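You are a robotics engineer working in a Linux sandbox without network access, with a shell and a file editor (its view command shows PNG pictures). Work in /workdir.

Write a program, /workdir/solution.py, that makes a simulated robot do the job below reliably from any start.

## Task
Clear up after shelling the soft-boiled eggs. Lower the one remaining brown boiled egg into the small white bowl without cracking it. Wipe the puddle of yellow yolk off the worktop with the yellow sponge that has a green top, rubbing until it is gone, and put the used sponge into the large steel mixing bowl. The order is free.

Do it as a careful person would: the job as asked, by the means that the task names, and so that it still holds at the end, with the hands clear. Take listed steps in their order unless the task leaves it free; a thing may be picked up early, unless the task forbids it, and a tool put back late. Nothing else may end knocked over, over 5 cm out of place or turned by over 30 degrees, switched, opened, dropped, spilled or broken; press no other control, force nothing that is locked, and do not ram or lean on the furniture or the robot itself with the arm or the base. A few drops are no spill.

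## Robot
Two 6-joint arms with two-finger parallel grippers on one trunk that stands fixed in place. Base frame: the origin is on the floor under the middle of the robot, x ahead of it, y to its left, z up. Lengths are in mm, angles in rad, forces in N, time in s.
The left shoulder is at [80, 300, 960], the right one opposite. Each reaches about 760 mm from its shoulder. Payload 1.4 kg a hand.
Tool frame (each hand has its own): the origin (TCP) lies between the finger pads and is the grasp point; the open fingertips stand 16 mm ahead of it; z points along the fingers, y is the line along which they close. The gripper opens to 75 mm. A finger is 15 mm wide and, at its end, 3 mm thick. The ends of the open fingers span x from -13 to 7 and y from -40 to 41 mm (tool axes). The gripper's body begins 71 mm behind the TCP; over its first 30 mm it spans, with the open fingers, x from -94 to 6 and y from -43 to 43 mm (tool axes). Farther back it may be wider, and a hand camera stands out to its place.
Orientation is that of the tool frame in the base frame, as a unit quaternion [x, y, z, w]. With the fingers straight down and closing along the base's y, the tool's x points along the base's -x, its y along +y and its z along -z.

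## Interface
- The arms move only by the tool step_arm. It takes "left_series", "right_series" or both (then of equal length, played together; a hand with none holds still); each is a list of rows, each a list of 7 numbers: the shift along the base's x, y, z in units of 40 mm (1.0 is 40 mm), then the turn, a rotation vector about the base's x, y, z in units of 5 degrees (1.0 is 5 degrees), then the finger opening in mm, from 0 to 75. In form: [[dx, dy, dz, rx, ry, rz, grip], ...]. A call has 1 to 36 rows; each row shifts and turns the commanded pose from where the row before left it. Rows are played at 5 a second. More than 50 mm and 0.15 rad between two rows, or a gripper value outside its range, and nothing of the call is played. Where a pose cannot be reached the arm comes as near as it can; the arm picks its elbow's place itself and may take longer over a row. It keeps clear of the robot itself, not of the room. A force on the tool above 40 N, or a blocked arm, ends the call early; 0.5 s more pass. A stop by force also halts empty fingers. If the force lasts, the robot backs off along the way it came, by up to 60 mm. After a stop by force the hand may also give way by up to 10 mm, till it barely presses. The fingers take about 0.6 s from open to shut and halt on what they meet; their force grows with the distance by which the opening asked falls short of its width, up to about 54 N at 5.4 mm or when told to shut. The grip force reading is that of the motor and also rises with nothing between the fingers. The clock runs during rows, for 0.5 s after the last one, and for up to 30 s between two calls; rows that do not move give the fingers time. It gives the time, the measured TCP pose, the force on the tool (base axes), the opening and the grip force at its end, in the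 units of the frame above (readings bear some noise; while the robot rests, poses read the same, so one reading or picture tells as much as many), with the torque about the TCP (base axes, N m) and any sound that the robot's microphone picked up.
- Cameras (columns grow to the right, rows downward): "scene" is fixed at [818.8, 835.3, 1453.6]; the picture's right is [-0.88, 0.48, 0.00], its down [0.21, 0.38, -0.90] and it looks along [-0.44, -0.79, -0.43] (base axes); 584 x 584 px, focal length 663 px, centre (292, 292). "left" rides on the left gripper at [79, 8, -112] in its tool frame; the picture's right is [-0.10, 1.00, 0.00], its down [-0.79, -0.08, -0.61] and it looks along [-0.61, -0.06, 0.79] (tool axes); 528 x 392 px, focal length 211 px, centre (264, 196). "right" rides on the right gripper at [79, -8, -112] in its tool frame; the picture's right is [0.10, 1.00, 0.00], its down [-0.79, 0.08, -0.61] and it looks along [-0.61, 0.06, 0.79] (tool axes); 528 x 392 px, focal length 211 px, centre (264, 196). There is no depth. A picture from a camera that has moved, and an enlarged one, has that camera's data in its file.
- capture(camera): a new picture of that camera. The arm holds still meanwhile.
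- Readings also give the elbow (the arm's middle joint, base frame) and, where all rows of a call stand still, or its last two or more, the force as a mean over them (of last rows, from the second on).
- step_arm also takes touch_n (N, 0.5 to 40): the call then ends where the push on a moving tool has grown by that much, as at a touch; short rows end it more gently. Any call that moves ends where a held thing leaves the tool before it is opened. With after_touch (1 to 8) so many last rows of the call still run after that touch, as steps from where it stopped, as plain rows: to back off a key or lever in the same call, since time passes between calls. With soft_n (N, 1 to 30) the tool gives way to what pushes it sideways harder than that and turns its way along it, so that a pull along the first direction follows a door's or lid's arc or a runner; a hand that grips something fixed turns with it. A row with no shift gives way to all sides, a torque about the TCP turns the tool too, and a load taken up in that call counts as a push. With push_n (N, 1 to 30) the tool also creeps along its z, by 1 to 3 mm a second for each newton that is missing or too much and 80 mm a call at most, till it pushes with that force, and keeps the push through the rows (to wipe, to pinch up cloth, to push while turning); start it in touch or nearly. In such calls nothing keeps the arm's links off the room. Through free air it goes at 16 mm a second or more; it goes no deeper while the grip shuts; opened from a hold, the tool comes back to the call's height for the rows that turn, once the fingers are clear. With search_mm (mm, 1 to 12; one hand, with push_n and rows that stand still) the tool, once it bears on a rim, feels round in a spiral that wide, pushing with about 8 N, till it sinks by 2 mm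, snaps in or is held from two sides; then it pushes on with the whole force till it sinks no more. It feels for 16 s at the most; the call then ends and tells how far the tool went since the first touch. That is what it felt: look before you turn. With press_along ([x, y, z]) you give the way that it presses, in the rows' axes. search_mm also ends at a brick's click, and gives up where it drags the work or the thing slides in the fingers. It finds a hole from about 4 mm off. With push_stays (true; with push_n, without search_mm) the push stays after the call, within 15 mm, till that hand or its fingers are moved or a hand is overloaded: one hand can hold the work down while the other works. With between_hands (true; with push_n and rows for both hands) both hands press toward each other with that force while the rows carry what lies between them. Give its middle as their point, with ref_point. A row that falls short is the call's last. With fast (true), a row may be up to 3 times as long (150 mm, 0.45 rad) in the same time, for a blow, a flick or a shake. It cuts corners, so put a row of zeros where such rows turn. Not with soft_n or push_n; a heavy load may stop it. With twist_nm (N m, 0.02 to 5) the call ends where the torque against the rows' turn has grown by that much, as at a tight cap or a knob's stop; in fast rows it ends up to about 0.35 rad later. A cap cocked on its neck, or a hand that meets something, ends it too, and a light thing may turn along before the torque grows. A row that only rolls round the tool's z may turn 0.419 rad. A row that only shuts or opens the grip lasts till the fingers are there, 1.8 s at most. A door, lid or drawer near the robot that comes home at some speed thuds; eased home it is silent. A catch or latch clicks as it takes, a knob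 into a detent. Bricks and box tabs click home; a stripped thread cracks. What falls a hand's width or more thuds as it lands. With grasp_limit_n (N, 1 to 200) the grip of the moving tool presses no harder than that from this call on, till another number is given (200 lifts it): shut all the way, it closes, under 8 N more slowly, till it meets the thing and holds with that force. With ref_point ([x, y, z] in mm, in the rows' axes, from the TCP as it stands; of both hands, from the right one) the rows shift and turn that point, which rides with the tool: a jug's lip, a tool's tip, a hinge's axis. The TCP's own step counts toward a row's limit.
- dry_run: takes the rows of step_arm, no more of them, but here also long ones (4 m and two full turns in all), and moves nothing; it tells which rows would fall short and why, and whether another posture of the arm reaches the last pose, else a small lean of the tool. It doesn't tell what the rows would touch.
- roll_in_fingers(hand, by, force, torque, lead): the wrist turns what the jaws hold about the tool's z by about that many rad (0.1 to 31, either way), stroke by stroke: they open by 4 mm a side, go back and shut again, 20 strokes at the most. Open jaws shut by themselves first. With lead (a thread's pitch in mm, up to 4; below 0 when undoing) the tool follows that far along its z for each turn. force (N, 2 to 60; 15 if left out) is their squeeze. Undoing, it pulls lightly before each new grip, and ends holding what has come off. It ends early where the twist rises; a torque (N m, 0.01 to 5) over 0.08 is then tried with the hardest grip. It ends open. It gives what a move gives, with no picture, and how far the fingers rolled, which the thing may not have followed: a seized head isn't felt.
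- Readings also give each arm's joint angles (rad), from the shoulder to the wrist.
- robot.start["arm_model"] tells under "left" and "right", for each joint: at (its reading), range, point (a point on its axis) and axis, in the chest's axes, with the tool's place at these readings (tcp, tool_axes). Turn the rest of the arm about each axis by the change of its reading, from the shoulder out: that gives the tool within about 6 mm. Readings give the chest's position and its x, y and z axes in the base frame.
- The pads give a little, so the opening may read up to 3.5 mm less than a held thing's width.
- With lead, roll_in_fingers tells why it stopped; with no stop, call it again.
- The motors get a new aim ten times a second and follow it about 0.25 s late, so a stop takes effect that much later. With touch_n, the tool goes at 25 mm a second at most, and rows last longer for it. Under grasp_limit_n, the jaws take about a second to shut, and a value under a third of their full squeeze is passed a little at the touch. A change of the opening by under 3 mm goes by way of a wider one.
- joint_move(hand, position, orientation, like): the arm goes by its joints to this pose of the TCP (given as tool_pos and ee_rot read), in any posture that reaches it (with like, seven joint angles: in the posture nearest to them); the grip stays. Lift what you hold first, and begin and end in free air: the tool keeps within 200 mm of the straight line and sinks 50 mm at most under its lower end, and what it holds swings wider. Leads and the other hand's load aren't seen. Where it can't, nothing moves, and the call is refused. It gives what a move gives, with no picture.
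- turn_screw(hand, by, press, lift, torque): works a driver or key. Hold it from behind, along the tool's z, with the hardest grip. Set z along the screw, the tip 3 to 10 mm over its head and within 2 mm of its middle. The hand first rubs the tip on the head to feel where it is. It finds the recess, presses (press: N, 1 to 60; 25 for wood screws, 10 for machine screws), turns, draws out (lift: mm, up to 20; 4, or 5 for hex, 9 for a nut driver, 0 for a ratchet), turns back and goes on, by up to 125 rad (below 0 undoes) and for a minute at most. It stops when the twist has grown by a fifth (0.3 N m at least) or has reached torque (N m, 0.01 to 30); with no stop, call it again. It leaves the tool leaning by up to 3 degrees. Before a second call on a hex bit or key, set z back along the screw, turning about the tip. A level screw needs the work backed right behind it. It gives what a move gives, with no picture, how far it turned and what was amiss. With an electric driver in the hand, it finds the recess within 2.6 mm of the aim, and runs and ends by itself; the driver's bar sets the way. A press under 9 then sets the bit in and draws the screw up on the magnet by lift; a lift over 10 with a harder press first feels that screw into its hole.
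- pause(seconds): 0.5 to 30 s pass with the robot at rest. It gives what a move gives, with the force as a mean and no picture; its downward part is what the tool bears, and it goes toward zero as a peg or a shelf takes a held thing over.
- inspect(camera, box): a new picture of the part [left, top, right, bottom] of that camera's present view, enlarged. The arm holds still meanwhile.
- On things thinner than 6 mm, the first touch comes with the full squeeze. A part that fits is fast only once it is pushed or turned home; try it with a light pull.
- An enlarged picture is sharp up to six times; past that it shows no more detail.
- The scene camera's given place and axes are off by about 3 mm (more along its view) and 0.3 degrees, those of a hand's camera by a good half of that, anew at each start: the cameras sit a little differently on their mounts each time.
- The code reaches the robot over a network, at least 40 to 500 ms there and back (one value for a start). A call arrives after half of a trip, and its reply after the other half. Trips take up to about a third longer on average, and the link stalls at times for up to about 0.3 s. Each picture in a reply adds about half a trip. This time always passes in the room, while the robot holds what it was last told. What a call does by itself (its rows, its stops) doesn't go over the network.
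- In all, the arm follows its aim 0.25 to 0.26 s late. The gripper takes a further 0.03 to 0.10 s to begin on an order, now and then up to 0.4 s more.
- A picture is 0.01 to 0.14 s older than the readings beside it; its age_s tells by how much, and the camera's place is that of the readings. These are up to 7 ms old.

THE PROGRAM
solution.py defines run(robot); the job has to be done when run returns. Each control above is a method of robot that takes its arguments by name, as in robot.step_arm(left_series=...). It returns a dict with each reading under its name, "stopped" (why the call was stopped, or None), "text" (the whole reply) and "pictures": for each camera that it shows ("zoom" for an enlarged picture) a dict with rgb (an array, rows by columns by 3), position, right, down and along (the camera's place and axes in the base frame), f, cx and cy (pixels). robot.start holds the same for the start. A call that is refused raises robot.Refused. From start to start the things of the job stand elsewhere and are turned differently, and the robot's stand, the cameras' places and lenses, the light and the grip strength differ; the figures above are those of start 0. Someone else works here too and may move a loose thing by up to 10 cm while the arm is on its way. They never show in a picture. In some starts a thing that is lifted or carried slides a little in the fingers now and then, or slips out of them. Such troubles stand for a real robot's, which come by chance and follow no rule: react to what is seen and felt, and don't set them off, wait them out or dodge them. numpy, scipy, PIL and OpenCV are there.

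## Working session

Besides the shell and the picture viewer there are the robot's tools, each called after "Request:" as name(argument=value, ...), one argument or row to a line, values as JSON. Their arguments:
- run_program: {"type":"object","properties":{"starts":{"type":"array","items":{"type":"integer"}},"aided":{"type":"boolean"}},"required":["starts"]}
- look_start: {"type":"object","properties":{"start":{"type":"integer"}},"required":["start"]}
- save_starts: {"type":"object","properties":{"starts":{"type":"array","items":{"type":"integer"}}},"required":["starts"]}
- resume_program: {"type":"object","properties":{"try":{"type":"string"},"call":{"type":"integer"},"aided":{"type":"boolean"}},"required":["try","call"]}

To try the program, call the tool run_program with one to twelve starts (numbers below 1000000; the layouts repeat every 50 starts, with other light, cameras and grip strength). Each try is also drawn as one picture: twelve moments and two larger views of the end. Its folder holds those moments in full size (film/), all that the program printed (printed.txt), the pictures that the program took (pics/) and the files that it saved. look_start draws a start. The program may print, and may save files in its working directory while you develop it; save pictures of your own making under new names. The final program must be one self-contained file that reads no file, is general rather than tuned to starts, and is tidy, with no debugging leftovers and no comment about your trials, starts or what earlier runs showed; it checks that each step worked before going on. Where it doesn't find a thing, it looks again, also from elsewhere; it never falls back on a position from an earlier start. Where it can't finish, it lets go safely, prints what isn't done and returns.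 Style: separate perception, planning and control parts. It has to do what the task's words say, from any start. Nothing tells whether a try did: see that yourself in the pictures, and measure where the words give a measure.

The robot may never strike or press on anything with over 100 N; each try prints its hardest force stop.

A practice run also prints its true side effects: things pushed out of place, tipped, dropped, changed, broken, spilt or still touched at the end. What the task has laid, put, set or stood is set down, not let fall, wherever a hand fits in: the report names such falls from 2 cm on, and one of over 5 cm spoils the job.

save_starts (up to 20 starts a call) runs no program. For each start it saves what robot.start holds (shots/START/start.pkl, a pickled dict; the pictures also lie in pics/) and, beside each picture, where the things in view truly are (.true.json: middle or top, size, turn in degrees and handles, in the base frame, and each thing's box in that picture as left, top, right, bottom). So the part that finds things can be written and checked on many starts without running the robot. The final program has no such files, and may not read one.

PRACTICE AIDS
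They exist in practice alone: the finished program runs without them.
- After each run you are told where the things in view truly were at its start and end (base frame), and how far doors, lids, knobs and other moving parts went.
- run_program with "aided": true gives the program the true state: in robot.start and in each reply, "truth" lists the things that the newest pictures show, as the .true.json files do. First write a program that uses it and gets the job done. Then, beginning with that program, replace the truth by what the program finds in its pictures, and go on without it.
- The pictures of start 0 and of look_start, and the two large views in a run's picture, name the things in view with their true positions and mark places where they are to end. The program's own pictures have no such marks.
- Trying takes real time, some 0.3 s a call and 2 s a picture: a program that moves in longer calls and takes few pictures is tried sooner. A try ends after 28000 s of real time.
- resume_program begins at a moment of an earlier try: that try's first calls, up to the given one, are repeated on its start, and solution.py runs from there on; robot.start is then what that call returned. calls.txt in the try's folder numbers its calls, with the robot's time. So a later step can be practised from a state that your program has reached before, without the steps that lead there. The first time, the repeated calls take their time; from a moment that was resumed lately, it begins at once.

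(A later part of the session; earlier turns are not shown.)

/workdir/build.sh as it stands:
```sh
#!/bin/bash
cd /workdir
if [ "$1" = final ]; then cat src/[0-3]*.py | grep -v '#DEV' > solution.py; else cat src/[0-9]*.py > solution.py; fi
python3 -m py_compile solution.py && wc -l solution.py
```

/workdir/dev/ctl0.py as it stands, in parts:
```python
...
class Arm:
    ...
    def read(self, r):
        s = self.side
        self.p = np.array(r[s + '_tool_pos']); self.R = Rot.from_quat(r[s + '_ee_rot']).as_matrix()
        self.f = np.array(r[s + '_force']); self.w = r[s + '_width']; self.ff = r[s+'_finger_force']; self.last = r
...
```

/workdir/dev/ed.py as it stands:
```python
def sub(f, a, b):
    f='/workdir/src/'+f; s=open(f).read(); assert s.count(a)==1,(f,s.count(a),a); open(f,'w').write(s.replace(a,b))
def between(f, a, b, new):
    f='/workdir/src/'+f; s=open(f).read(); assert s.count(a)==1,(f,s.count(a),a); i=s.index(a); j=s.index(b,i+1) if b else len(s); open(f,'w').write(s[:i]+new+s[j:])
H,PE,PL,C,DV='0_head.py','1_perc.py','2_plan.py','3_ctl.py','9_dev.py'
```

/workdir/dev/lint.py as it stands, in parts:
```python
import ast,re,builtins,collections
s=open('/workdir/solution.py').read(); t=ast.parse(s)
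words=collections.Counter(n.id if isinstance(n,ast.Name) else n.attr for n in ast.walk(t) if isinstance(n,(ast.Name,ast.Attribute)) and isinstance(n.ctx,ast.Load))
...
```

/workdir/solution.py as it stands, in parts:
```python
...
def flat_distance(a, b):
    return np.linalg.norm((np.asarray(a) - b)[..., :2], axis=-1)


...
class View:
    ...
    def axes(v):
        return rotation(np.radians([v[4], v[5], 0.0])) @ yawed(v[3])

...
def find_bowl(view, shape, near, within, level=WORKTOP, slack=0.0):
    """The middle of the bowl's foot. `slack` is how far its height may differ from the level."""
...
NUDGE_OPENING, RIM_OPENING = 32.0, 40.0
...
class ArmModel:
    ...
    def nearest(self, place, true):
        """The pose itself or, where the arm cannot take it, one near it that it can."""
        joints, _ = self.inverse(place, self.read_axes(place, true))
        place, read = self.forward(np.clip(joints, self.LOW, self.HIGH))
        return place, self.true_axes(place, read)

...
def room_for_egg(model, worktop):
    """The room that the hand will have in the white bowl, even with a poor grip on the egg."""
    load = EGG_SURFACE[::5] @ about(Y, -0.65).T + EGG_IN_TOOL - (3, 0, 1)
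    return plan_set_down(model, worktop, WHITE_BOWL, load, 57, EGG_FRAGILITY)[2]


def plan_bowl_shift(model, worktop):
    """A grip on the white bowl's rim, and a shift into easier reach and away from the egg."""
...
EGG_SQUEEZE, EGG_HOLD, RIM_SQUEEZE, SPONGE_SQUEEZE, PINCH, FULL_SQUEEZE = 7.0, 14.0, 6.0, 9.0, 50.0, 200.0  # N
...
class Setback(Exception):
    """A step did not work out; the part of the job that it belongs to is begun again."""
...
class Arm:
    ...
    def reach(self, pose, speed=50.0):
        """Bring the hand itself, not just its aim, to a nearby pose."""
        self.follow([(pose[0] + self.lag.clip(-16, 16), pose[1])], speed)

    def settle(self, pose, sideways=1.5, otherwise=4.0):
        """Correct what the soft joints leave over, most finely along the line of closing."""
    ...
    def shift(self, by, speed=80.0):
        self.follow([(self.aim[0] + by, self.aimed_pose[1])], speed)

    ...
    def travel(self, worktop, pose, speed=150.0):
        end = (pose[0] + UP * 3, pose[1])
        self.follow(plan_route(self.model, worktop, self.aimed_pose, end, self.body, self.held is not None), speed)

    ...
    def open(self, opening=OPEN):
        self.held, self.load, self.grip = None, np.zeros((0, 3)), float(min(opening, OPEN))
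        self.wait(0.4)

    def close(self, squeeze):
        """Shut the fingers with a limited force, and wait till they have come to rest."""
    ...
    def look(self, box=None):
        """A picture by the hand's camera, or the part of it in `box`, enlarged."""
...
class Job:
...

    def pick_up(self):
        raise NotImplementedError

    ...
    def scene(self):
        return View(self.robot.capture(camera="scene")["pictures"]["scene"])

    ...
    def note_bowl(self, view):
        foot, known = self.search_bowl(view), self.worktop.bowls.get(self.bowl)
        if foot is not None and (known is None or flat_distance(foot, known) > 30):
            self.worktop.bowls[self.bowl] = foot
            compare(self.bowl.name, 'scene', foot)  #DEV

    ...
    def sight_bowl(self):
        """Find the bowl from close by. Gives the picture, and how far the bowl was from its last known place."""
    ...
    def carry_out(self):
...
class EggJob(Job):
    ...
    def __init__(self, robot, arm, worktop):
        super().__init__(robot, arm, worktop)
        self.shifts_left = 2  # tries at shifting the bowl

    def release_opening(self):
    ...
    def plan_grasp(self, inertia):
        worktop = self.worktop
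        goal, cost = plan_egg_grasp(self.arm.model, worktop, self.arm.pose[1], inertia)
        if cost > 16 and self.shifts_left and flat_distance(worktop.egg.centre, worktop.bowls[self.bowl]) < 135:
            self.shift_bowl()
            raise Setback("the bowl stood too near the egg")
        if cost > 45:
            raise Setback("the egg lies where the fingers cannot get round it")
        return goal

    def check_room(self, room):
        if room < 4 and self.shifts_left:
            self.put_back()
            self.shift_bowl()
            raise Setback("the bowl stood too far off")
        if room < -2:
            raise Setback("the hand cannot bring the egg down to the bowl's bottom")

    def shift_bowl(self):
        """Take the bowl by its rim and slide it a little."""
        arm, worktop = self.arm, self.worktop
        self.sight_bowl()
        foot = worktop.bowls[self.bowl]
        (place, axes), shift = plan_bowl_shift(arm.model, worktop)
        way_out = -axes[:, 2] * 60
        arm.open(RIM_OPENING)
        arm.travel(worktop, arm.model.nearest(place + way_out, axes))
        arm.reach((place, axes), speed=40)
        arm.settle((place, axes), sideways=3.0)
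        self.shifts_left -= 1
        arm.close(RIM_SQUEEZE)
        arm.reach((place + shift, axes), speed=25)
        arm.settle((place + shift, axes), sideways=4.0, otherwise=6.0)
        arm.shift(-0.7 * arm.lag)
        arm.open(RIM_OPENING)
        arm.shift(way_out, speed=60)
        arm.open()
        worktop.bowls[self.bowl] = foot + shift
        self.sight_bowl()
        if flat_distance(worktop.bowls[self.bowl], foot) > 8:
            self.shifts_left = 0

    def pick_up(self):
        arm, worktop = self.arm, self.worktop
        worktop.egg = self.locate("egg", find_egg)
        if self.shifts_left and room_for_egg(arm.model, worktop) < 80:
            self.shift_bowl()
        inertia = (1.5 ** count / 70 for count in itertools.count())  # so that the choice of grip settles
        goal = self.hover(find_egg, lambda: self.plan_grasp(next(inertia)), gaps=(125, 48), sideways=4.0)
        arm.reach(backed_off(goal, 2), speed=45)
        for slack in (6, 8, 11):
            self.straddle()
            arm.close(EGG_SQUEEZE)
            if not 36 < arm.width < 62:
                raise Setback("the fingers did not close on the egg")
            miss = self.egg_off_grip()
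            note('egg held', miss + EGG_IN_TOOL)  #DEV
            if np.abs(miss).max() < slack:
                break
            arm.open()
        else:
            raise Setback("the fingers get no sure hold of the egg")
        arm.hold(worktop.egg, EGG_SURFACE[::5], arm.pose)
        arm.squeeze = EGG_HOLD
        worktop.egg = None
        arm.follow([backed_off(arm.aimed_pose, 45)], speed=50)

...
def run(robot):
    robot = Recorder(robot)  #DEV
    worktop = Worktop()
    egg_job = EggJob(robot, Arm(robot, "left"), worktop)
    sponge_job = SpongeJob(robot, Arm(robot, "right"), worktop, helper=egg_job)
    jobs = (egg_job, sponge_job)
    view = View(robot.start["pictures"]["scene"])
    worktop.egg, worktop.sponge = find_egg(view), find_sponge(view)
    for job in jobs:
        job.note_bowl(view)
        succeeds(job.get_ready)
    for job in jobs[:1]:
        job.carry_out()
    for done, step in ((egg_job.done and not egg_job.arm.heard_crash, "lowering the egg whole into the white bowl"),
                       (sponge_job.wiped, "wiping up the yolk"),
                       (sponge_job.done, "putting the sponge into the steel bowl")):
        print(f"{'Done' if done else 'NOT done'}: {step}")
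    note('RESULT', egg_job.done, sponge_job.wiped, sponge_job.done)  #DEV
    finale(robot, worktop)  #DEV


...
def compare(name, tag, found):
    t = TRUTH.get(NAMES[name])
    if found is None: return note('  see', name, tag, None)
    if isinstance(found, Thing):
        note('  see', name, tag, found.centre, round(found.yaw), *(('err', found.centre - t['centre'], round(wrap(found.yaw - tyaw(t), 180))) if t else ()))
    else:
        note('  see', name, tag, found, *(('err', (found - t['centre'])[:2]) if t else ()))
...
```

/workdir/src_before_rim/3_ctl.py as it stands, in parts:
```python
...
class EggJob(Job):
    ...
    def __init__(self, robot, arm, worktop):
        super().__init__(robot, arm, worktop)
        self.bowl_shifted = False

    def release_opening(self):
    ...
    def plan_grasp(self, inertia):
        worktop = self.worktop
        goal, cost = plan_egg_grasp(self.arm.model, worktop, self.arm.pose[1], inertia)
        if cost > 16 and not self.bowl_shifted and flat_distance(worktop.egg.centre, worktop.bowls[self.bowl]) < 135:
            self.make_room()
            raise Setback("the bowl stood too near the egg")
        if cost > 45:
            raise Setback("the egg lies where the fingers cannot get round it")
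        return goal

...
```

```bash
cd /workdir; cat > /tmp/e.py <<'E'
exec(open('dev/ed.py').read())
between(C,'    def shift_bowl(self):','    def pick_up(self):','''    def take_rim(self):
        """Shut the fingers on the bowl's rim. Gives that pose, and the shift that the bowl needs."""
        arm, worktop = self.arm, self.worktop
        self.sight_bowl()
        foot = worktop.bowls[self.bowl]
        (place, axes), shift = plan_bowl_shift(arm.model, worktop)
        arm.open(RIM_OPENING)
        arm.travel(worktop, arm.model.nearest(place - axes[:, 2] * 60, axes))
        seen = find_bowl(arm.look(), self.bowl, foot, 110, foot[2], slack=8)
        compare(self.bowl.name, 'rim', seen)  #DEV
        if seen is None:
            self.note_bowl(self.scene())
        else:
            worktop.bowls[self.bowl] = seen
        if flat_distance(worktop.bowls[self.bowl], foot) > 18:
            raise Setback("the bowl has been moved")
        place = place + 0.5 * (worktop.bowls[self.bowl] - foot)
        arm.reach((place, axes), speed=40)
        arm.settle((place, axes), sideways=3.0)
        arm.close(RIM_SQUEEZE)
        if not 1 < arm.width < 15:
            raise Setback("the fingers did not close on the bowl's rim")
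        return (place, axes), shift

    def shift_bowl(self):
        """Slide the bowl a little, holding it by its rim."""
        arm = self.arm
        (place, axes), shift = self.take_rim()
        self.bowl_shifted = True
        arm.reach((place + shift, axes), speed=25)
        arm.settle((place + shift, axes), sideways=4.0, otherwise=6.0)
        self.worktop.bowls[self.bowl] += shift
        arm.shift(-0.7 * arm.lag)
        arm.open(RIM_OPENING)
        arm.shift(-axes[:, 2] * 60, speed=60)
        arm.open()
        self.sight_bowl()

''')
sub(C,'        self.shifts_left = 2  # tries at shifting the bowl\n','        self.bowl_shifted = False\n')
sub(C,'cost > 16 and self.shifts_left and','cost > 16 and not self.bowl_shifted and')
sub(C,'room < 4 and self.shifts_left:','room < 4 and not self.bowl_shifted:')
sub(C,'if self.shifts_left and room_for_egg','if not self.bowl_shifted and room_for_egg')
E
python3 /tmp/e.py; grep -n shifts_left src/*; ./build.sh; 
# egg-only test build: put the egg back first, then shift
python3 - <<'E'
s=open('/workdir/solution.py').read()
s=s.replace("room_for_egg(arm.model, worktop) < 8","room_for_egg(arm.model, worktop) < 10").replace("room < 4 and","room < 80 and").replace("    for job in jobs:\n        job.carry_out()","    for job in jobs[:1]:\n        job.carry_out()")
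open('/workdir/solution.py','w').write(s)
E
```

```text
1867 solution.py
```

Request:
run_program(
  starts=[452,456,427,74,466,502,483],
  aided=true,
)

```text
start 452: the program ran to its end; ended at 116 s after 59 calls; force stops 0; side effects: sponge was laid on the spill, not wiped over it; picture: runs/041_start452/film.png
truly, at the start (base frame, mm): boiled egg middle [660.0, 187.0, 920.0], turned -70.0 degrees; cereal bowl middle [685.0, 425.0, 934.0], turned 9.0 degrees; sponge middle [764.0, -26.0, 916.0]; steel mixing bowl middle [668.0, -393.0, 950.0], turned 104.0 degrees
truly, at the end (base frame, mm): boiled egg middle [689.0, 429.0, 929.0], turned -15.0 degrees; cereal bowl middle [671.0, 423.0, 934.0], turned 11.0 degrees; sponge middle [764.0, -26.0, 916.0]; steel mixing bowl middle [668.0, -393.0, 950.0], turned 104.0 degrees
truly, parts that move: back left burner knob turns from 0 (shut) to 150 (open) degrees: 0 at the start, 0 to 0 on the way, 0 at the end; top narrow unit drawer slides from 0 (shut) to 660 (open) mm: 0 at the start, 0 to 0 on the way, 0 at the end; front left burner knob turns from 0 (shut) to 150 (open) degrees: 0 at the start, 0 to 0 on the way, 0 at the end; second narrow unit drawer slides from 0 (shut) to 660 (open) mm: 0 at the start, 0 to 0 on the way, 0 at the end; middle burner knob turns from 0 (shut) to 150 (open) degrees: 0 at the start, 0 to 0 on the way, 0 at the end; front right burner knob turns from 0 (shut) to 150 (open) degrees: 0 at the start, 0 to 0 on the way, 0 at the end; back right burner knob turns from 0 (shut) to 150 (open) degrees: 0 at the start, 0 to 0 on the way, 0 at the end; top wide unit pan drawer slides from 0 (shut) to 660 (open) mm: 0 at the start, 0 to 0 on the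 way, 0 at the end
NOT done: wiping up the yolk
NOT done: putting the sponge into the steel bowl
RESULT True False False

start 456: the program ran to its end; ended at 130 s after 60 calls; force stops 0; side effects: sponge was laid on the spill, not wiped over it; picture: runs/041_start456/film.png
truly, at the start (base frame, mm): boiled egg middle [610.0, 137.0, 920.0], turned -70.0 degrees; cereal bowl middle [686.0, 297.0, 934.0], turned 177.0 degrees; sponge middle [726.0, -78.0, 916.0]; steel mixing bowl middle [636.0, -348.0, 950.0], turned -11.0 degrees; back right burner knob middle [819.0, -167.0, 916.0], turned to 0.0 degrees (shut 0.0, open 150.0)
truly, at the end (base frame, mm): boiled egg middle [686.0, 293.0, 929.0], turned -12.0 degrees; cereal bowl middle [665.0, 291.0, 934.0], turned 173.0 degrees; sponge middle [726.0, -78.0, 916.0]; steel mixing bowl middle [636.0, -348.0, 950.0], turned -11.0 degrees
truly, parts that move: back right burner knob turns from 0 (shut) to 150 (open) degrees: 0 at the start, 0 to 0 on the way, 0 at the end; back left burner knob turns from 0 (shut) to 150 (open) degrees: 0 at the start, 0 to 0 on the way, 0 at the end; front left burner knob turns from 0 (shut) to 150 (open) degrees: 0 at the start, 0 to 0 on the way, 0 at the end; top narrow unit drawer slides from 0 (shut) to 660 (open) mm: 0 at the start, 0 to 0 on the way, 0 at the end; middle burner knob turns from 0 (shut) to 150 (open) degrees: 0 at the start, 0 to 0 on the way, 0 at the end; second narrow unit drawer slides from 0 (shut) to 660 (open) mm: 0 at the start, 0 to 0 on the way, 0 at the end; front right burner knob turns from 0 (shut) to 150 (open) degrees: 0 at the start, 0 to 0 on the way, 0 at the end; top wide unit pan drawer slides from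 0 (shut) to 660 (open) mm: 0 at the start, 0 to 0 on the way, 0 at the end
NOT done: wiping up the yolk
NOT done: putting the sponge into the steel bowl
RESULT True False False

start 427: the program ran to its end; ended at 142 s after 83 calls; force stops 0; side effects: sponge was laid on the spill, not wiped over it; picture: runs/041_start427/film.png
truly, at the start (base frame, mm): boiled egg middle [410.0, 137.0, 920.0], turned -70.0 degrees; cereal bowl middle [382.0, 296.0, 934.0], turned 108.0 degrees; sponge middle [363.0, -145.0, 916.0]; steel mixing bowl middle [485.0, -379.0, 950.0], turned 89.0 degrees; back left burner knob middle [619.0, 97.0, 916.0], turned to 0.0 degrees (shut 0.0, open 150.0); front left burner knob middle [619.0, 31.0, 916.0], turned to 0.0 degrees (shut 0.0, open 150.0); top narrow unit drawer middle [640.0, 425.0, 778.0], slid to 0.0 (shut 0.0, open 660.0); striped tea towel middle [716.0, 430.0, 911.0], its own corners [[588.0, 514.0, 903.0], [583.0, 498.0, 908.0], [586.0, 495.0, 915.0], [601.0, 512.0, 917.0]], 27% lying open
truly, at the end (base frame, mm): boiled egg middle [423.0, 307.0, 928.0], turned -11.0 degrees; cereal bowl middle [414.0, 306.0, 934.0], turned 112.0 degrees; sponge middle [363.0, -145.0, 916.0]; steel mixing bowl middle [485.0, -379.0, 950.0], turned 89.0 degrees; back right burner knob middle [619.0, -167.0, 916.0], turned to 0.0 degrees (shut 0.0, open 150.0); front right burner knob middle [619.0, -101.0, 916.0], turned to 0.0 degrees (shut 0.0, open 150.0); back left burner knob middle [619.0, 97.0, 916.0], turned to 0.0 degrees (shut 0.0, open 150.0)
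truly, parts that move: back left burner knob turns from 0 (shut) to 150 (open) degrees: 0 at the start, 0 to 0 on the way, 0 at the end; front left burner knob turns from 0 (shut) to 150 (open) degrees: 0 at the start, 0 to 0 on the way, 0 at the end; top narrow unit drawer slides from 0 (shut) to 660 (open) mm: 0 at the start, 0 to 0 on the way, 0 at the end; back right burner knob turns from 0 (shut) to 150 (open) degrees: 0 at the start, 0 to 0 on the way, 0 at the end; front right burner knob turns from 0 (shut) to 150 (open) degrees: 0 at the start, 0 to 0 on the way, 0 at the end; middle burner knob turns from 0 (shut) to 150 (open) degrees: 0 at the start, 0 to 0 on the way, 0 at the end; top wide unit pan drawer slides from 0 (shut) to 660 (open) mm: 0 at the start, 0 to 0 on the way, 0 at the end; second narrow unit drawer slides from 0 (shut) to 660 (open) mm: 0 at the start, 0 to 0 on the way, 0 at the end
Setback: the bowl stood too far off
NOT done: wiping up the yolk
NOT done: putting the sponge into the steel bowl
RESULT True False False

start 74: the program ran to its end; ended at 126 s after 59 calls; force stops 0; side effects: sponge was laid on the spill, not wiped over it; picture: runs/041_start74/film.png
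truly, at the start (base frame, mm): boiled egg middle [560.0, 187.0, 920.0], turned -70.0 degrees; cereal bowl middle [551.0, 319.0, 934.0], turned 96.0 degrees; sponge middle [684.0, -62.0, 921.0]; steel mixing bowl middle [556.0, -344.0, 950.0], turned 23.0 degrees
truly, at the end (base frame, mm): boiled egg middle [575.0, 351.0, 928.0], turned -8.0 degrees; cereal bowl middle [569.0, 348.0, 934.0], turned 100.0 degrees; sponge middle [684.0, -62.0, 921.0]; steel mixing bowl middle [556.0, -344.0, 950.0], turned 23.0 degrees
truly, parts that move: back left burner knob turns from 0 (shut) to 150 (open) degrees: 0 at the start, 0 to 0 on the way, 0 at the end; front left burner knob turns from 0 (shut) to 150 (open) degrees: 0 at the start, 0 to 0 on the way, 0 at the end; middle burner knob turns from 0 (shut) to 150 (open) degrees: 0 at the start, 0 to 0 on the way, 0 at the end; top narrow unit drawer slides from 0 (shut) to 660 (open) mm: 0 at the start, 0 to 0 on the way, 0 at the end; front right burner knob turns from 0 (shut) to 150 (open) degrees: 0 at the start, 0 to 0 on the way, 0 at the end; back right burner knob turns from 0 (shut) to 150 (open) degrees: 0 at the start, 0 to 0 on the way, 0 at the end; top wide unit pan drawer slides from 0 (shut) to 660 (open) mm: 0 at the start, 0 to 0 on the way, 0 at the end; second narrow unit drawer slides from 0 (shut) to 660 (open) mm: 0 at the start, 0 to 0 on the way, 0 at the end
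Setback: the bowl stood too near the egg
NOT done: wiping up the yolk
NOT done: putting the sponge into the steel bowl
RESULT True False False

start 466: the program ran to its end; ended at 163 s after 96 calls; force stops 0; side effects: sponge was laid on the spill, not wiped over it; picture: runs/041_start466/film.png
truly, at the start (base frame, mm): boiled egg middle [610.0, 137.0, 920.0], turned -70.0 degrees; cereal bowl middle [660.0, 403.0, 934.0], turned -28.0 degrees; sponge middle [582.0, -127.0, 916.0]; steel mixing bowl middle [614.0, -401.0, 950.0], turned 107.0 degrees; back right burner knob middle [819.0, -167.0, 916.0], turned to 0.0 degrees (shut 0.0, open 150.0)
truly, at the end (base frame, mm): boiled egg middle [648.0, 400.0, 928.0], turned 8.0 degrees; cereal bowl middle [634.0, 394.0, 934.0], turned -31.0 degrees; sponge middle [582.0, -127.0, 916.0]; steel mixing bowl middle [614.0, -401.0, 950.0], turned 107.0 degrees
truly, parts that move: back right burner knob turns from 0 (shut) to 150 (open) degrees: 0 at the start, 0 to 0 on the way, 0 at the end; back left burner knob turns from 0 (shut) to 150 (open) degrees: 0 at the start, 0 to 0 on the way, 0 at the end; front left burner knob turns from 0 (shut) to 150 (open) degrees: 0 at the start, 0 to 0 on the way, 0 at the end; middle burner knob turns from 0 (shut) to 150 (open) degrees: 0 at the start, 0 to 0 on the way, 0 at the end; front right burner knob turns from 0 (shut) to 150 (open) degrees: 0 at the start, 0 to 0 on the way, 0 at the end; top narrow unit drawer slides from 0 (shut) to 660 (open) mm: 0 at the start, 0 to 0 on the way, 0 at the end; top wide unit pan drawer slides from 0 (shut) to 660 (open) mm: 0 at the start, 0 to 0 on the way, 0 at the end; second narrow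 unit drawer slides from 0 (shut) to 660 (open) mm: 0 at the start, 0 to 0 on the way, 0 at the end
Setback: the bowl stood too far off
NOT done: wiping up the yolk
NOT done: putting the sponge into the steel bowl
RESULT True False False

start 502: the program ran to its end; ended at 104 s after 55 calls; force stops 0; side effects: sponge was laid on the spill, not wiped over it; picture: runs/041_start502/film.png
truly, at the start (base frame, mm): boiled egg middle [660.0, 187.0, 920.0], turned -70.0 degrees; cereal bowl middle [685.0, 425.0, 934.0], turned 9.0 degrees; sponge middle [764.0, -26.0, 916.0]; steel mixing bowl middle [668.0, -393.0, 950.0], turned 104.0 degrees
truly, at the end (base frame, mm): boiled egg middle [676.0, 431.0, 928.0], turned -11.0 degrees; cereal bowl middle [660.0, 425.0, 934.0], turned 12.0 degrees; sponge middle [764.0, -26.0, 916.0]; steel mixing bowl middle [668.0, -393.0, 950.0], turned 104.0 degrees
truly, parts that move: top narrow unit drawer slides from 0 (shut) to 660 (open) mm: 0 at the start, 0 to 0 on the way, 0 at the end; back left burner knob turns from 0 (shut) to 150 (open) degrees: 0 at the start, 0 to 0 on the way, 0 at the end; front left burner knob turns from 0 (shut) to 150 (open) degrees: 0 at the start, 0 to 0 on the way, 0 at the end; second narrow unit drawer slides from 0 (shut) to 660 (open) mm: 0 at the start, 0 to 0 on the way, 0 at the end; middle burner knob turns from 0 (shut) to 150 (open) degrees: 0 at the start, 0 to 0 on the way, 0 at the end; front right burner knob turns from 0 (shut) to 150 (open) degrees: 0 at the start, 0 to 0 on the way, 0 at the end; back right burner knob turns from 0 (shut) to 150 (open) degrees: 0 at the start, 0 to 0 on the way, 0 at the end; top wide unit pan drawer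 slides from 0 (shut) to 660 (open) mm: 0 at the start, 0 to 0 on the way, 0 at the end
NOT done: wiping up the yolk
NOT done: putting the sponge into the steel bowl
RESULT True False False

start 483: the program ran to its end; ended at 191 s after 89 calls; force stops 0; side effects: sponge was laid on the spill, not wiped over it; picture: runs/041_start483/film.png
truly, at the start (base frame, mm): boiled egg middle [610.0, 137.0, 920.0], turned -70.0 degrees; cereal bowl middle [621.0, 355.0, 934.0], turned -111.0 degrees; sponge middle [540.0, -127.0, 916.0]; steel mixing bowl middle [662.0, -338.0, 950.0], turned 3.0 degrees; back right burner knob middle [819.0, -167.0, 916.0], turned to 0.0 degrees (shut 0.0, open 150.0)
truly, at the end (base frame, mm): boiled egg middle [639.0, 387.0, 928.0], turned 85.0 degrees; cereal bowl middle [624.0, 381.0, 934.0], turned -114.0 degrees; sponge middle [540.0, -127.0, 916.0]; steel mixing bowl middle [662.0, -338.0, 950.0], turned 3.0 degrees
truly, parts that move: back right burner knob turns from 0 (shut) to 150 (open) degrees: 0 at the start, 0 to 0 on the way, 0 at the end; back left burner knob turns from 0 (shut) to 150 (open) degrees: 0 at the start, 0 to 0 on the way, 0 at the end; front left burner knob turns from 0 (shut) to 150 (open) degrees: 0 at the start, 0 to 0 on the way, 0 at the end; middle burner knob turns from 0 (shut) to 150 (open) degrees: 0 at the start, 0 to 0 on the way, 0 at the end; front right burner knob turns from 0 (shut) to 150 (open) degrees: 0 at the start, 0 to 0 on the way, 0 at the end; top narrow unit drawer slides from 0 (shut) to 660 (open) mm: 0 at the start, 0 to 0 on the way, 0 at the end; top wide unit pan drawer slides from 0 (shut) to 660 (open) mm: 0 at the start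, 0 to 0 on the way, 0 at the end; second narrow unit drawer slides from 0 (shut) to 660 (open) mm: 0 at the start, 0 to 0 on the way, 0 at the end
Setback: the bowl stood too far off
NOT done: wiping up the yolk
NOT done: putting the sponge into the steel bowl
RESULT True False False
```

```bash
cd /workdir; for s in 452 456 427 74 466 502 483; do echo "== $s $(grep 'white bowl rim' runs/041_start$s/log.txt | cut -c22-) $(grep -c crash runs/041_start$s/log.txt)"; grep 'MOVED cereal' runs/041_start$s/log.txt | sed 's/MOVED cereal bowl //; s/\.0//g; s/.*\] \[/[/' | tr '\n' ' '; echo;  grep -B1 ' l wait<open<set_down' runs/041_start$s/log.txt | grep -v '^--' | sed 's/.*|//; s/tool.*//' | tr '\n' ' '; grep '^set down' runs/041_start$s/log.txt | tail -1; done
```

```text
== 452 [684.9 434.6 909.2] err [-0.1  9.6] 0
[686, 427, 936] [660, 421, 940] [667, 423, 934] [671, 423, 934] 
 [689 429 929] y-8    [689 429 929] y-15   set down 0.00 46.00 ahead 16.00 middle 938.82 938.53 gap 11.83 cost 4.07
== 456 [688.5 296.5 894.9] err [ 2.5 -0.5] 0
[683, 292, 939] [661, 292, 940] [656, 292, 939] [662, 291, 934] [664, 291, 934] 
 [686 293 929] y-12    [686 293 929] y-12   set down 0.00 48.00 ahead 20.00 middle 920.26 919.51 gap 10.53 cost 4.60
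== 427 [382.6 300.4 908.8] err [0.6 4.4] 0
[380, 299, 935] [405, 305, 934] [414, 306, 934] 
 [410 135 920] y-78    [409 135 920] y-67    [423 308 928] y-31    [421 307 930] y7   set down 0.00 26.00 ahead 0.00 middle 937.50 937.50 gap 17.84 cost 0.00
== 74 [551.  320.9 903.5] err [0.  1.9] 0
[549, 323, 935] [565, 343, 935] [566, 345, 935] [568, 349, 935] [569, 348, 934] 
 [574 351 928] y-27    [574 351 929] y-27   set down 0.00 26.00 ahead 0.00 middle 928.68 928.61 gap 17.64 cost 0.05
== 466 [662.  401.5 909.3] err [ 2.  -1.5] 0
[661, 401, 935] [636, 395, 939] [629, 393, 938] [634, 394, 934] 
 [616 137 920] y-43    [611 137 922] y-7    [649 400 929] y101    [648 400 928] y8   set down 0.00 36.00 ahead 12.00 middle 936.41 934.82 gap 13.01 cost 3.09
== 502 [683.5 432.3 909.4] err [-1.5  7.3] 0
[681, 429, 939] [661, 424, 940] [654, 422, 940] [660, 425, 934] 
 [675 431 928] y-16    [676 431 928] y-11   set down 0.00 46.00 ahead 12.00 middle 940.01 937.76 gap 11.45 cost 3.18
== 483 [620.4 356.1 907.6] err [-0.6  1.1] 0
[622, 374, 934] [623, 381, 935] 
 [615 136 920] y-62    [615 136 920] y-69    [639 387 928] y87    [639 387 928] y85   set down 0.00 34.00 ahead 12.00 middle 934.88 934.57 gap 14.02 cost 2.31
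```

```bash
cd /workdir; ./build.sh final; python3 dev/lint.py
```

```text
1779 solution.py
unused ['run', '_']
undefined set()
[]
```

Request:
run_program(
  starts=[552,556,566,569,577,574,563,557,551,584,580,567],
)

```text
start 552: the program ran to its end; ended at 355 s after 145 calls; force stops 0; side effects: none; picture: runs/042_start552/film.png
truly, at the start (base frame, mm): boiled egg middle [660.0, 187.0, 920.0], turned -70.0 degrees; cereal bowl middle [685.0, 425.0, 934.0], turned 9.0 degrees; sponge middle [764.0, -26.0, 916.0]; steel mixing bowl middle [668.0, -393.0, 950.0], turned 104.0 degrees
truly, at the end (base frame, mm): boiled egg middle [703.0, 432.0, 929.0], turned -12.0 degrees; cereal bowl middle [687.0, 425.0, 934.0], turned 9.0 degrees; sponge middle [682.0, -396.0, 927.0]; steel mixing bowl middle [673.0, -394.0, 950.0], turned 105.0 degrees
truly, parts that move: back left burner knob turns from 0 (shut) to 150 (open) degrees: 0 at the start, 0 to 0 on the way, 0 at the end; front left burner knob turns from 0 (shut) to 150 (open) degrees: 0 at the start, 0 to 0 on the way, 0 at the end; middle burner knob turns from 0 (shut) to 150 (open) degrees: 0 at the start, 0 to 0 on the way, 0 at the end; front right burner knob turns from 0 (shut) to 150 (open) degrees: 0 at the start, 0 to 0 on the way, 0 at the end; back right burner knob turns from 0 (shut) to 150 (open) degrees: 0 at the start, 0 to 0 on the way, 0 at the end; top wide unit pan drawer slides from 0 (shut) to 660 (open) mm: 0 at the start, 0 to 0 on the way, 0 at the end; second narrow unit drawer slides from 0 (shut) to 660 (open) mm: 0 at the start, 0 to 0 on the way, 0 at the end
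Done: lowering the egg whole into the white bowl
Done: wiping up the yolk
Done: putting the sponge into the steel bowl

start 556: the program ran to its end; ended at 393 s after 159 calls; force stops 0; side effects: none; picture: runs/042_start556/film.png
truly, at the start (base frame, mm): boiled egg middle [610.0, 137.0, 920.0], turned -70.0 degrees; cereal bowl middle [686.0, 297.0, 934.0], turned 177.0 degrees; sponge middle [726.0, -78.0, 916.0]; steel mixing bowl middle [636.0, -348.0, 950.0], turned -11.0 degrees; back right burner knob middle [819.0, -167.0, 916.0], turned to 0.0 degrees (shut 0.0, open 150.0)
truly, at the end (base frame, mm): boiled egg middle [686.0, 293.0, 929.0], turned 34.0 degrees; cereal bowl middle [667.0, 293.0, 934.0], turned 176.0 degrees; sponge middle [629.0, -350.0, 925.0]; steel mixing bowl middle [636.0, -348.0, 950.0], turned -12.0 degrees
truly, parts that move: back right burner knob turns from 0 (shut) to 150 (open) degrees: 0 at the start, 0 to 0 on the way, 0 at the end; back left burner knob turns from 0 (shut) to 150 (open) degrees: 0 at the start, 0 to 0 on the way, 0 at the end; front left burner knob turns from 0 (shut) to 150 (open) degrees: 0 at the start, 0 to 0 on the way, 0 at the end; top narrow unit drawer slides from 0 (shut) to 660 (open) mm: 0 at the start, 0 to 0 on the way, 0 at the end; middle burner knob turns from 0 (shut) to 150 (open) degrees: 0 at the start, 0 to 0 on the way, 0 at the end; second narrow unit drawer slides from 0 (shut) to 660 (open) mm: 0 at the start, 0 to 0 on the way, 0 at the end; front right burner knob turns from 0 (shut) to 150 (open) degrees: 0 at the start, 0 to 0 on the way, 0 at the end; top wide unit pan drawer slides from 0 (shut) to 660 (open) mm: 0 at the start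, 0 to 0 on the way, 0 at the end
Done: lowering the egg whole into the white bowl
Done: wiping up the yolk
Done: putting the sponge into the steel bowl

start 566: the program ran to its end; ended at 236 s after 111 calls; force stops 0; side effects: none; picture: runs/042_start566/film.png
truly, at the start (base frame, mm): boiled egg middle [610.0, 137.0, 920.0], turned -70.0 degrees; cereal bowl middle [660.0, 403.0, 934.0], turned -28.0 degrees; sponge middle [582.0, -127.0, 916.0]; steel mixing bowl middle [614.0, -401.0, 950.0], turned 107.0 degrees; back right burner knob middle [819.0, -167.0, 916.0], turned to 0.0 degrees (shut 0.0, open 150.0)
truly, at the end (base frame, mm): boiled egg middle [669.0, 411.0, 928.0], turned -7.0 degrees; cereal bowl middle [658.0, 405.0, 934.0], turned -30.0 degrees; sponge middle [610.0, -400.0, 924.0]; steel mixing bowl middle [614.0, -401.0, 950.0], turned 107.0 degrees
truly, parts that move: back right burner knob turns from 0 (shut) to 150 (open) degrees: 0 at the start, 0 to 0 on the way, 0 at the end; back left burner knob turns from 0 (shut) to 150 (open) degrees: 0 at the start, 0 to 0 on the way, 0 at the end; front left burner knob turns from 0 (shut) to 150 (open) degrees: 0 at the start, 0 to 0 on the way, 0 at the end; middle burner knob turns from 0 (shut) to 150 (open) degrees: 0 at the start, 0 to 0 on the way, 0 at the end; front right burner knob turns from 0 (shut) to 150 (open) degrees: 0 at the start, 0 to 0 on the way, 0 at the end; top narrow unit drawer slides from 0 (shut) to 660 (open) mm: 0 at the start, 0 to 0 on the way, 0 at the end; top wide unit pan drawer slides from 0 (shut) to 660 (open) mm: 0 at the start, 0 to 0 on the way, 0 at the end; second narrow unit drawer slides from 0 (shut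) to 660 (open) mm: 0 at the start, 0 to 0 on the way, 0 at the end
Done: lowering the egg whole into the white bowl
Done: wiping up the yolk
Done: putting the sponge into the steel bowl

start 569: the program ran to its end; ended at 405 s after 164 calls; force stops 0; side effects: none; picture: runs/042_start569/film.png
truly, at the start (base frame, mm): boiled egg middle [610.0, 137.0, 920.0], turned -70.0 degrees; cereal bowl middle [665.0, 408.0, 934.0], turned -144.0 degrees; sponge middle [618.0, -135.0, 916.0]; steel mixing bowl middle [605.0, -409.0, 950.0], turned 89.0 degrees; back right burner knob middle [819.0, -167.0, 916.0], turned to 0.0 degrees (shut 0.0, open 150.0)
truly, at the end (base frame, mm): boiled egg middle [686.0, 415.0, 929.0], turned 1.0 degrees; cereal bowl middle [669.0, 409.0, 934.0], turned -144.0 degrees; sponge middle [601.0, -408.0, 924.0]; steel mixing bowl middle [605.0, -409.0, 950.0], turned 89.0 degrees
truly, parts that move: back right burner knob turns from 0 (shut) to 150 (open) degrees: 0 at the start, 0 to 0 on the way, 0 at the end; back left burner knob turns from 0 (shut) to 150 (open) degrees: 0 at the start, 0 to 0 on the way, 0 at the end; front left burner knob turns from 0 (shut) to 150 (open) degrees: 0 at the start, 0 to 0 on the way, 0 at the end; middle burner knob turns from 0 (shut) to 150 (open) degrees: 0 at the start, 0 to 0 on the way, 0 at the end; front right burner knob turns from 0 (shut) to 150 (open) degrees: 0 at the start, 0 to 0 on the way, 0 at the end; top wide unit pan drawer slides from 0 (shut) to 660 (open) mm: 0 at the start, 0 to 0 on the way, 0 at the end; second narrow unit drawer slides from 0 (shut) to 660 (open) mm: 0 at the start, 0 to 0 on the way, 0 at the end; middle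 wide unit pan drawer slides from 0 (shut) to 660 (open) mm: 0 at the start, 0 to 0 on the way, 0 at the end
Done: lowering the egg whole into the white bowl
Done: wiping up the yolk
Done: putting the sponge into the steel bowl

start 577: the program ran to its end; ended at 384 s after 152 calls; force stops 0; side effects: none; picture: runs/042_start577/film.png
truly, at the start (base frame, mm): boiled egg middle [410.0, 137.0, 920.0], turned -70.0 degrees; cereal bowl middle [382.0, 296.0, 934.0], turned 108.0 degrees; sponge middle [363.0, -145.0, 916.0]; steel mixing bowl middle [485.0, -379.0, 950.0], turned 89.0 degrees; back left burner knob middle [619.0, 97.0, 916.0], turned to 0.0 degrees (shut 0.0, open 150.0); front left burner knob middle [619.0, 31.0, 916.0], turned to 0.0 degrees (shut 0.0, open 150.0); top narrow unit drawer middle [640.0, 425.0, 778.0], slid to 0.0 (shut 0.0, open 660.0); striped tea towel middle [716.0, 430.0, 911.0], its own corners [[588.0, 514.0, 903.0], [583.0, 498.0, 908.0], [586.0, 495.0, 915.0], [601.0, 512.0, 917.0]], 27% lying open
truly, at the end (base frame, mm): boiled egg middle [457.0, 321.0, 928.0], turned -3.0 degrees; cereal bowl middle [447.0, 318.0, 934.0], turned 111.0 degrees; sponge middle [482.0, -380.0, 924.0]; steel mixing bowl middle [485.0, -379.0, 950.0], turned 89.0 degrees; back right burner knob middle [619.0, -167.0, 916.0], turned to 0.0 degrees (shut 0.0, open 150.0); front right burner knob middle [619.0, -101.0, 916.0], turned to 0.0 degrees (shut 0.0, open 150.0)
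truly, parts that move: back left burner knob turns from 0 (shut) to 150 (open) degrees: 0 at the start, 0 to 0 on the way, 0 at the end; front left burner knob turns from 0 (shut) to 150 (open) degrees: 0 at the start, 0 to 0 on the way, 0 at the end; top narrow unit drawer slides from 0 (shut) to 660 (open) mm: 0 at the start, 0 to 0 on the way, 0 at the end; back right burner knob turns from 0 (shut) to 150 (open) degrees: 0 at the start, 0 to 0 on the way, 0 at the end; front right burner knob turns from 0 (shut) to 150 (open) degrees: 0 at the start, 0 to 0 on the way, 0 at the end; middle burner knob turns from 0 (shut) to 150 (open) degrees: 0 at the start, 0 to 0 on the way, 0 at the end; top wide unit pan drawer slides from 0 (shut) to 660 (open) mm: 0 at the start, 0 to 0 on the way, 0 at the end; second narrow unit drawer slides from 0 (shut) to 660 (open) mm: 0 at the start, 0 to 0 on the way, 0 at the end
Done: lowering the egg whole into the white bowl
Done: wiping up the yolk
Done: putting the sponge into the steel bowl

start 574: the program ran to its end; ended at 371 s after 165 calls; force stops 0; side effects: none; picture: runs/042_start574/film.png
truly, at the start (base frame, mm): boiled egg middle [560.0, 187.0, 920.0], turned -70.0 degrees; cereal bowl middle [551.0, 319.0, 934.0], turned 96.0 degrees; sponge middle [684.0, -62.0, 921.0]; steel mixing bowl middle [556.0, -344.0, 950.0], turned 23.0 degrees
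truly, at the end (base frame, mm): boiled egg middle [567.0, 325.0, 928.0], turned -130.0 degrees; cereal bowl middle [551.0, 319.0, 934.0], turned 96.0 degrees; sponge middle [552.0, -349.0, 925.0]; steel mixing bowl middle [556.0, -344.0, 950.0], turned 23.0 degrees
truly, parts that move: back left burner knob turns from 0 (shut) to 150 (open) degrees: 0 at the start, 0 to 0 on the way, 0 at the end; front left burner knob turns from 0 (shut) to 150 (open) degrees: 0 at the start, 0 to 0 on the way, 0 at the end; middle burner knob turns from 0 (shut) to 150 (open) degrees: 0 at the start, 0 to 0 on the way, 0 at the end; front right burner knob turns from 0 (shut) to 150 (open) degrees: 0 at the start, 0 to 0 on the way, 0 at the end; back right burner knob turns from 0 (shut) to 150 (open) degrees: 0 at the start, 0 to 0 on the way, 0 at the end; top wide unit pan drawer slides from 0 (shut) to 660 (open) mm: 0 at the start, 0 to 0 on the way, 0 at the end; second narrow unit drawer slides from 0 (shut) to 660 (open) mm: 0 at the start, 0 to 0 on the way, 0 at the end
Done: lowering the egg whole into the white bowl
Done: wiping up the yolk
Done: putting the sponge into the steel bowl

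start 563: the program ran to its end; ended at 430 s after 177 calls; force stops 0; side effects: none; picture: runs/042_start563/film.png
truly, at the start (base frame, mm): boiled egg middle [460.0, 237.0, 920.0], turned -70.0 degrees; cereal bowl middle [469.0, 421.0, 934.0], turned -165.0 degrees; sponge middle [581.0, 11.0, 916.0]; steel mixing bowl middle [486.0, -224.0, 950.0], turned -8.0 degrees; back left burner knob middle [669.0, 197.0, 916.0], turned to 0.0 degrees (shut 0.0, open 150.0); front left burner knob middle [669.0, 131.0, 916.0], turned to 0.0 degrees (shut 0.0, open 150.0); middle burner knob middle [669.0, 65.0, 916.0], turned to 0.0 degrees (shut 0.0, open 150.0)
truly, at the end (base frame, mm): boiled egg middle [483.0, 415.0, 928.0], turned 90.0 degrees; cereal bowl middle [469.0, 421.0, 934.0], turned -165.0 degrees; sponge middle [484.0, -227.0, 925.0]; steel mixing bowl middle [486.0, -224.0, 950.0], turned -8.0 degrees
truly, parts that move: back left burner knob turns from 0 (shut) to 150 (open) degrees: 0 at the start, 0 to 0 on the way, 0 at the end; front left burner knob turns from 0 (shut) to 150 (open) degrees: 0 at the start, 0 to 0 on the way, 0 at the end; middle burner knob turns from 0 (shut) to 150 (open) degrees: 0 at the start, 0 to 0 on the way, 0 at the end; front right burner knob turns from 0 (shut) to 150 (open) degrees: 0 at the start, 0 to 0 on the way, 0 at the end; back right burner knob turns from 0 (shut) to 150 (open) degrees: 0 at the start, 0 to 0 on the way, 0 at the end; top wide unit pan drawer slides from 0 (shut) to 660 (open) mm: 0 at the start, 0 to 0 on the way, 0 at the end
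Done: lowering the egg whole into the white bowl
Done: wiping up the yolk
Done: putting the sponge into the steel bowl

start 557: the program ran to its end; ended at 398 s after 139 calls; force stops 0; side effects: none; picture: runs/042_start557/film.png
truly, at the start (base frame, mm): boiled egg middle [560.0, 187.0, 920.0], turned -70.0 degrees; cereal bowl middle [570.0, 439.0, 934.0], turned -26.0 degrees; sponge middle [520.0, -152.0, 916.0]; steel mixing bowl middle [588.0, -400.0, 950.0], turned 109.0 degrees; back left burner knob middle [769.0, 147.0, 916.0], turned to 0.0 degrees (shut 0.0, open 150.0); back right burner knob middle [769.0, -117.0, 916.0], turned to 0.0 degrees (shut 0.0, open 150.0); front left burner knob middle [769.0, 81.0, 916.0], turned to 0.0 degrees (shut 0.0, open 150.0); top narrow unit drawer middle [790.0, 475.0, 778.0], slid to 0.0 (shut 0.0, open 660.0); front right burner knob middle [769.0, -51.0, 916.0], turned to 0.0 degrees (shut 0.0, open 150.0)
truly, at the end (base frame, mm): boiled egg middle [579.0, 444.0, 928.0], turned 6.0 degrees; cereal bowl middle [570.0, 439.0, 934.0], turned -26.0 degrees; sponge middle [592.0, -463.0, 924.0]; steel mixing bowl middle [593.0, -464.0, 950.0], turned 110.0 degrees
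truly, parts that move: back left burner knob turns from 0 (shut) to 150 (open) degrees: 0 at the start, 0 to 0 on the way, 0 at the end; back right burner knob turns from 0 (shut) to 150 (open) degrees: 0 at the start, 0 to 0 on the way, 0 at the end; front left burner knob turns from 0 (shut) to 150 (open) degrees: 0 at the start, 0 to 0 on the way, 0 at the end; top narrow unit drawer slides from 0 (shut) to 660 (open) mm: 0 at the start, 0 to 0 on the way, 0 at the end; front right burner knob turns from 0 (shut) to 150 (open) degrees: 0 at the start, 0 to 0 on the way, 0 at the end; middle burner knob turns from 0 (shut) to 150 (open) degrees: 0 at the start, 0 to 0 on the way, 0 at the end; top wide unit pan drawer slides from 0 (shut) to 660 (open) mm: 0 at the start, 0 to 0 on the way, 0 at the end
Done: lowering the egg whole into the white bowl
Done: wiping up the yolk
Done: putting the sponge into the steel bowl

start 551: the program ran to its end; ended at 250 s after 105 calls; force stops 0; side effects: none; picture: runs/042_start551/film.png
truly, at the start (base frame, mm): boiled egg middle [560.0, 187.0, 920.0], turned -70.0 degrees; cereal bowl middle [609.0, 382.0, 934.0], turned 4.0 degrees; sponge middle [608.0, -102.0, 916.0]; steel mixing bowl middle [560.0, -372.0, 950.0], turned -60.0 degrees; back left burner knob middle [769.0, 147.0, 916.0], turned to 0.0 degrees (shut 0.0, open 150.0); front left burner knob middle [769.0, 81.0, 916.0], turned to 0.0 degrees (shut 0.0, open 150.0); top narrow unit drawer middle [790.0, 475.0, 778.0], slid to 0.0 (shut 0.0, open 660.0)
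truly, at the end (base frame, mm): boiled egg middle [624.0, 387.0, 928.0], turned -2.0 degrees; cereal bowl middle [609.0, 382.0, 934.0], turned 4.0 degrees; sponge middle [552.0, -372.0, 926.0]; steel mixing bowl middle [560.0, -372.0, 950.0], turned -60.0 degrees
truly, parts that move: back left burner knob turns from 0 (shut) to 150 (open) degrees: 0 at the start, 0 to 0 on the way, 0 at the end; front left burner knob turns from 0 (shut) to 150 (open) degrees: 0 at the start, 0 to 0 on the way, 0 at the end; top narrow unit drawer slides from 0 (shut) to 660 (open) mm: 0 at the start, 0 to 0 on the way, 0 at the end; middle burner knob turns from 0 (shut) to 150 (open) degrees: 0 at the start, 0 to 0 on the way, 0 at the end; front right burner knob turns from 0 (shut) to 150 (open) degrees: 0 at the start, 0 to 0 on the way, 0 at the end; back right burner knob turns from 0 (shut) to 150 (open) degrees: 0 at the start, 0 to 0 on the way, 0 at the end; top wide unit pan drawer slides from 0 (shut) to 660 (open) mm: 0 at the start, 0 to 0 on the way, 0 at the end; second narrow unit drawer slides from 0 (shut) to 660 (open) mm: 0 at the start, 0 to 0 on the way, 0 at the end
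Done: lowering the egg whole into the white bowl
Done: wiping up the yolk
Done: putting the sponge into the steel bowl

start 584: the program ran to its end; ended at 274 s after 134 calls; force stops 0; side effects: none; picture: runs/042_start584/film.png
truly, at the start (base frame, mm): boiled egg middle [560.0, 187.0, 920.0], turned -70.0 degrees; cereal bowl middle [613.0, 434.0, 934.0], turned -76.0 degrees; sponge middle [533.0, -64.0, 916.0]; steel mixing bowl middle [578.0, -403.0, 950.0], turned -62.0 degrees; back left burner knob middle [769.0, 147.0, 916.0], turned to 0.0 degrees (shut 0.0, open 150.0); back right burner knob middle [769.0, -117.0, 916.0], turned to 0.0 degrees (shut 0.0, open 150.0); front left burner knob middle [769.0, 81.0, 916.0], turned to 0.0 degrees (shut 0.0, open 150.0); front right burner knob middle [769.0, -51.0, 916.0], turned to 0.0 degrees (shut 0.0, open 150.0); top narrow unit drawer middle [790.0, 475.0, 778.0], slid to 0.0 (shut 0.0, open 660.0)
truly, at the end (base frame, mm): boiled egg middle [638.0, 441.0, 930.0], turned 18.0 degrees; cereal bowl middle [617.0, 435.0, 934.0], turned -76.0 degrees; sponge middle [569.0, -402.0, 926.0]; steel mixing bowl middle [578.0, -403.0, 950.0], turned -62.0 degrees
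truly, parts that move: back left burner knob turns from 0 (shut) to 150 (open) degrees: 0 at the start, 0 to 0 on the way, 0 at the end; back right burner knob turns from 0 (shut) to 150 (open) degrees: 0 at the start, 0 to 0 on the way, 0 at the end; front left burner knob turns from 0 (shut) to 150 (open) degrees: 0 at the start, 0 to 0 on the way, 0 at the end; front right burner knob turns from 0 (shut) to 150 (open) degrees: 0 at the start, 0 to 0 on the way, 0 at the end; top narrow unit drawer slides from 0 (shut) to 660 (open) mm: 0 at the start, 0 to 0 on the way, 0 at the end; middle burner knob turns from 0 (shut) to 150 (open) degrees: 0 at the start, 0 to 0 on the way, 0 at the end; top wide unit pan drawer slides from 0 (shut) to 660 (open) mm: 0 at the start, 0 to 0 on the way, 0 at the end; kitchen timer dial turns from 0 (shut) to 355 (open) degrees: 0 at the start, 0 to 0 on the way, 0 at the end
Done: lowering the egg whole into the white bowl
Done: wiping up the yolk
Done: putting the sponge into the steel bowl

start 580: the program ran to its end; ended at 316 s after 130 calls; force stops 0; side effects: none; picture: runs/042_start580/film.png
truly, at the start (base frame, mm): boiled egg middle [560.0, 187.0, 920.0], turned -70.0 degrees; cereal bowl middle [606.0, 353.0, 934.0], turned -49.0 degrees; sponge middle [551.0, -84.0, 916.0]; steel mixing bowl middle [548.0, -372.0, 950.0], turned -175.0 degrees; back left burner knob middle [769.0, 147.0, 916.0], turned to 0.0 degrees (shut 0.0, open 150.0); front left burner knob middle [769.0, 81.0, 916.0], turned to 0.0 degrees (shut 0.0, open 150.0); top narrow unit drawer middle [790.0, 475.0, 778.0], slid to 0.0 (shut 0.0, open 660.0)
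truly, at the end (base frame, mm): boiled egg middle [622.0, 356.0, 928.0], turned 1.0 degrees; cereal bowl middle [606.0, 353.0, 934.0], turned -49.0 degrees; sponge middle [544.0, -372.0, 924.0]; steel mixing bowl middle [548.0, -372.0, 950.0], turned -175.0 degrees
truly, parts that move: back left burner knob turns from 0 (shut) to 150 (open) degrees: 0 at the start, 0 to 0 on the way, 0 at the end; front left burner knob turns from 0 (shut) to 150 (open) degrees: 0 at the start, 0 to 0 on the way, 0 at the end; top narrow unit drawer slides from 0 (shut) to 660 (open) mm: 0 at the start, 0 to 0 on the way, 0 at the end; middle burner knob turns from 0 (shut) to 150 (open) degrees: 0 at the start, 0 to 0 on the way, 0 at the end; front right burner knob turns from 0 (shut) to 150 (open) degrees: 0 at the start, 0 to 0 on the way, 0 at the end; back right burner knob turns from 0 (shut) to 150 (open) degrees: 0 at the start, 0 to 0 on the way, 0 at the end; top wide unit pan drawer slides from 0 (shut) to 660 (open) mm: 0 at the start, 0 to 0 on the way, 0 at the end; second narrow unit drawer slides from 0 (shut) to 660 (open) mm: 0 at the start, 0 to 0 on the way, 0 at the end
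Done: lowering the egg whole into the white bowl
Done: wiping up the yolk
Done: putting the sponge into the steel bowl

start 567: the program ran to its end; ended at 254 s after 121 calls; force stops 0; side effects: none; picture: runs/042_start567/film.png
truly, at the start (base frame, mm): boiled egg middle [560.0, 187.0, 920.0], turned -70.0 degrees; cereal bowl middle [596.0, 424.0, 934.0], turned 154.0 degrees; sponge middle [588.0, -93.0, 916.0]; steel mixing bowl middle [602.0, -381.0, 950.0], turned 3.0 degrees; back left burner knob middle [769.0, 147.0, 916.0], turned to 0.0 degrees (shut 0.0, open 150.0); back right burner knob middle [769.0, -117.0, 916.0], turned to 0.0 degrees (shut 0.0, open 150.0); front left burner knob middle [769.0, 81.0, 916.0], turned to 0.0 degrees (shut 0.0, open 150.0); front right burner knob middle [769.0, -51.0, 916.0], turned to 0.0 degrees (shut 0.0, open 150.0); top narrow unit drawer middle [790.0, 475.0, 778.0], slid to 0.0 (shut 0.0, open 660.0)
truly, at the end (base frame, mm): boiled egg middle [610.0, 429.0, 928.0], turned 4.0 degrees; cereal bowl middle [596.0, 424.0, 934.0], turned 153.0 degrees; sponge middle [596.0, -382.0, 925.0]; steel mixing bowl middle [602.0, -381.0, 950.0], turned 3.0 degrees
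truly, parts that move: back left burner knob turns from 0 (shut) to 150 (open) degrees: 0 at the start, 0 to 0 on the way, 0 at the end; back right burner knob turns from 0 (shut) to 150 (open) degrees: 0 at the start, 0 to 0 on the way, 0 at the end; front left burner knob turns from 0 (shut) to 150 (open) degrees: 0 at the start, 0 to 0 on the way, 0 at the end; front right burner knob turns from 0 (shut) to 150 (open) degrees: 0 at the start, 0 to 0 on the way, 0 at the end; top narrow unit drawer slides from 0 (shut) to 660 (open) mm: 0 at the start, 0 to 0 on the way, 0 at the end; middle burner knob turns from 0 (shut) to 150 (open) degrees: 0 at the start, 0 to 0 on the way, 0 at the end; top wide unit pan drawer slides from 0 (shut) to 660 (open) mm: 0 at the start, 0 to 0 on the way, 0 at the end
Setback: the white bowl could not be made out
Done: lowering the egg whole into the white bowl
Done: wiping up the yolk
Done: putting the sponge into the steel bowl
```

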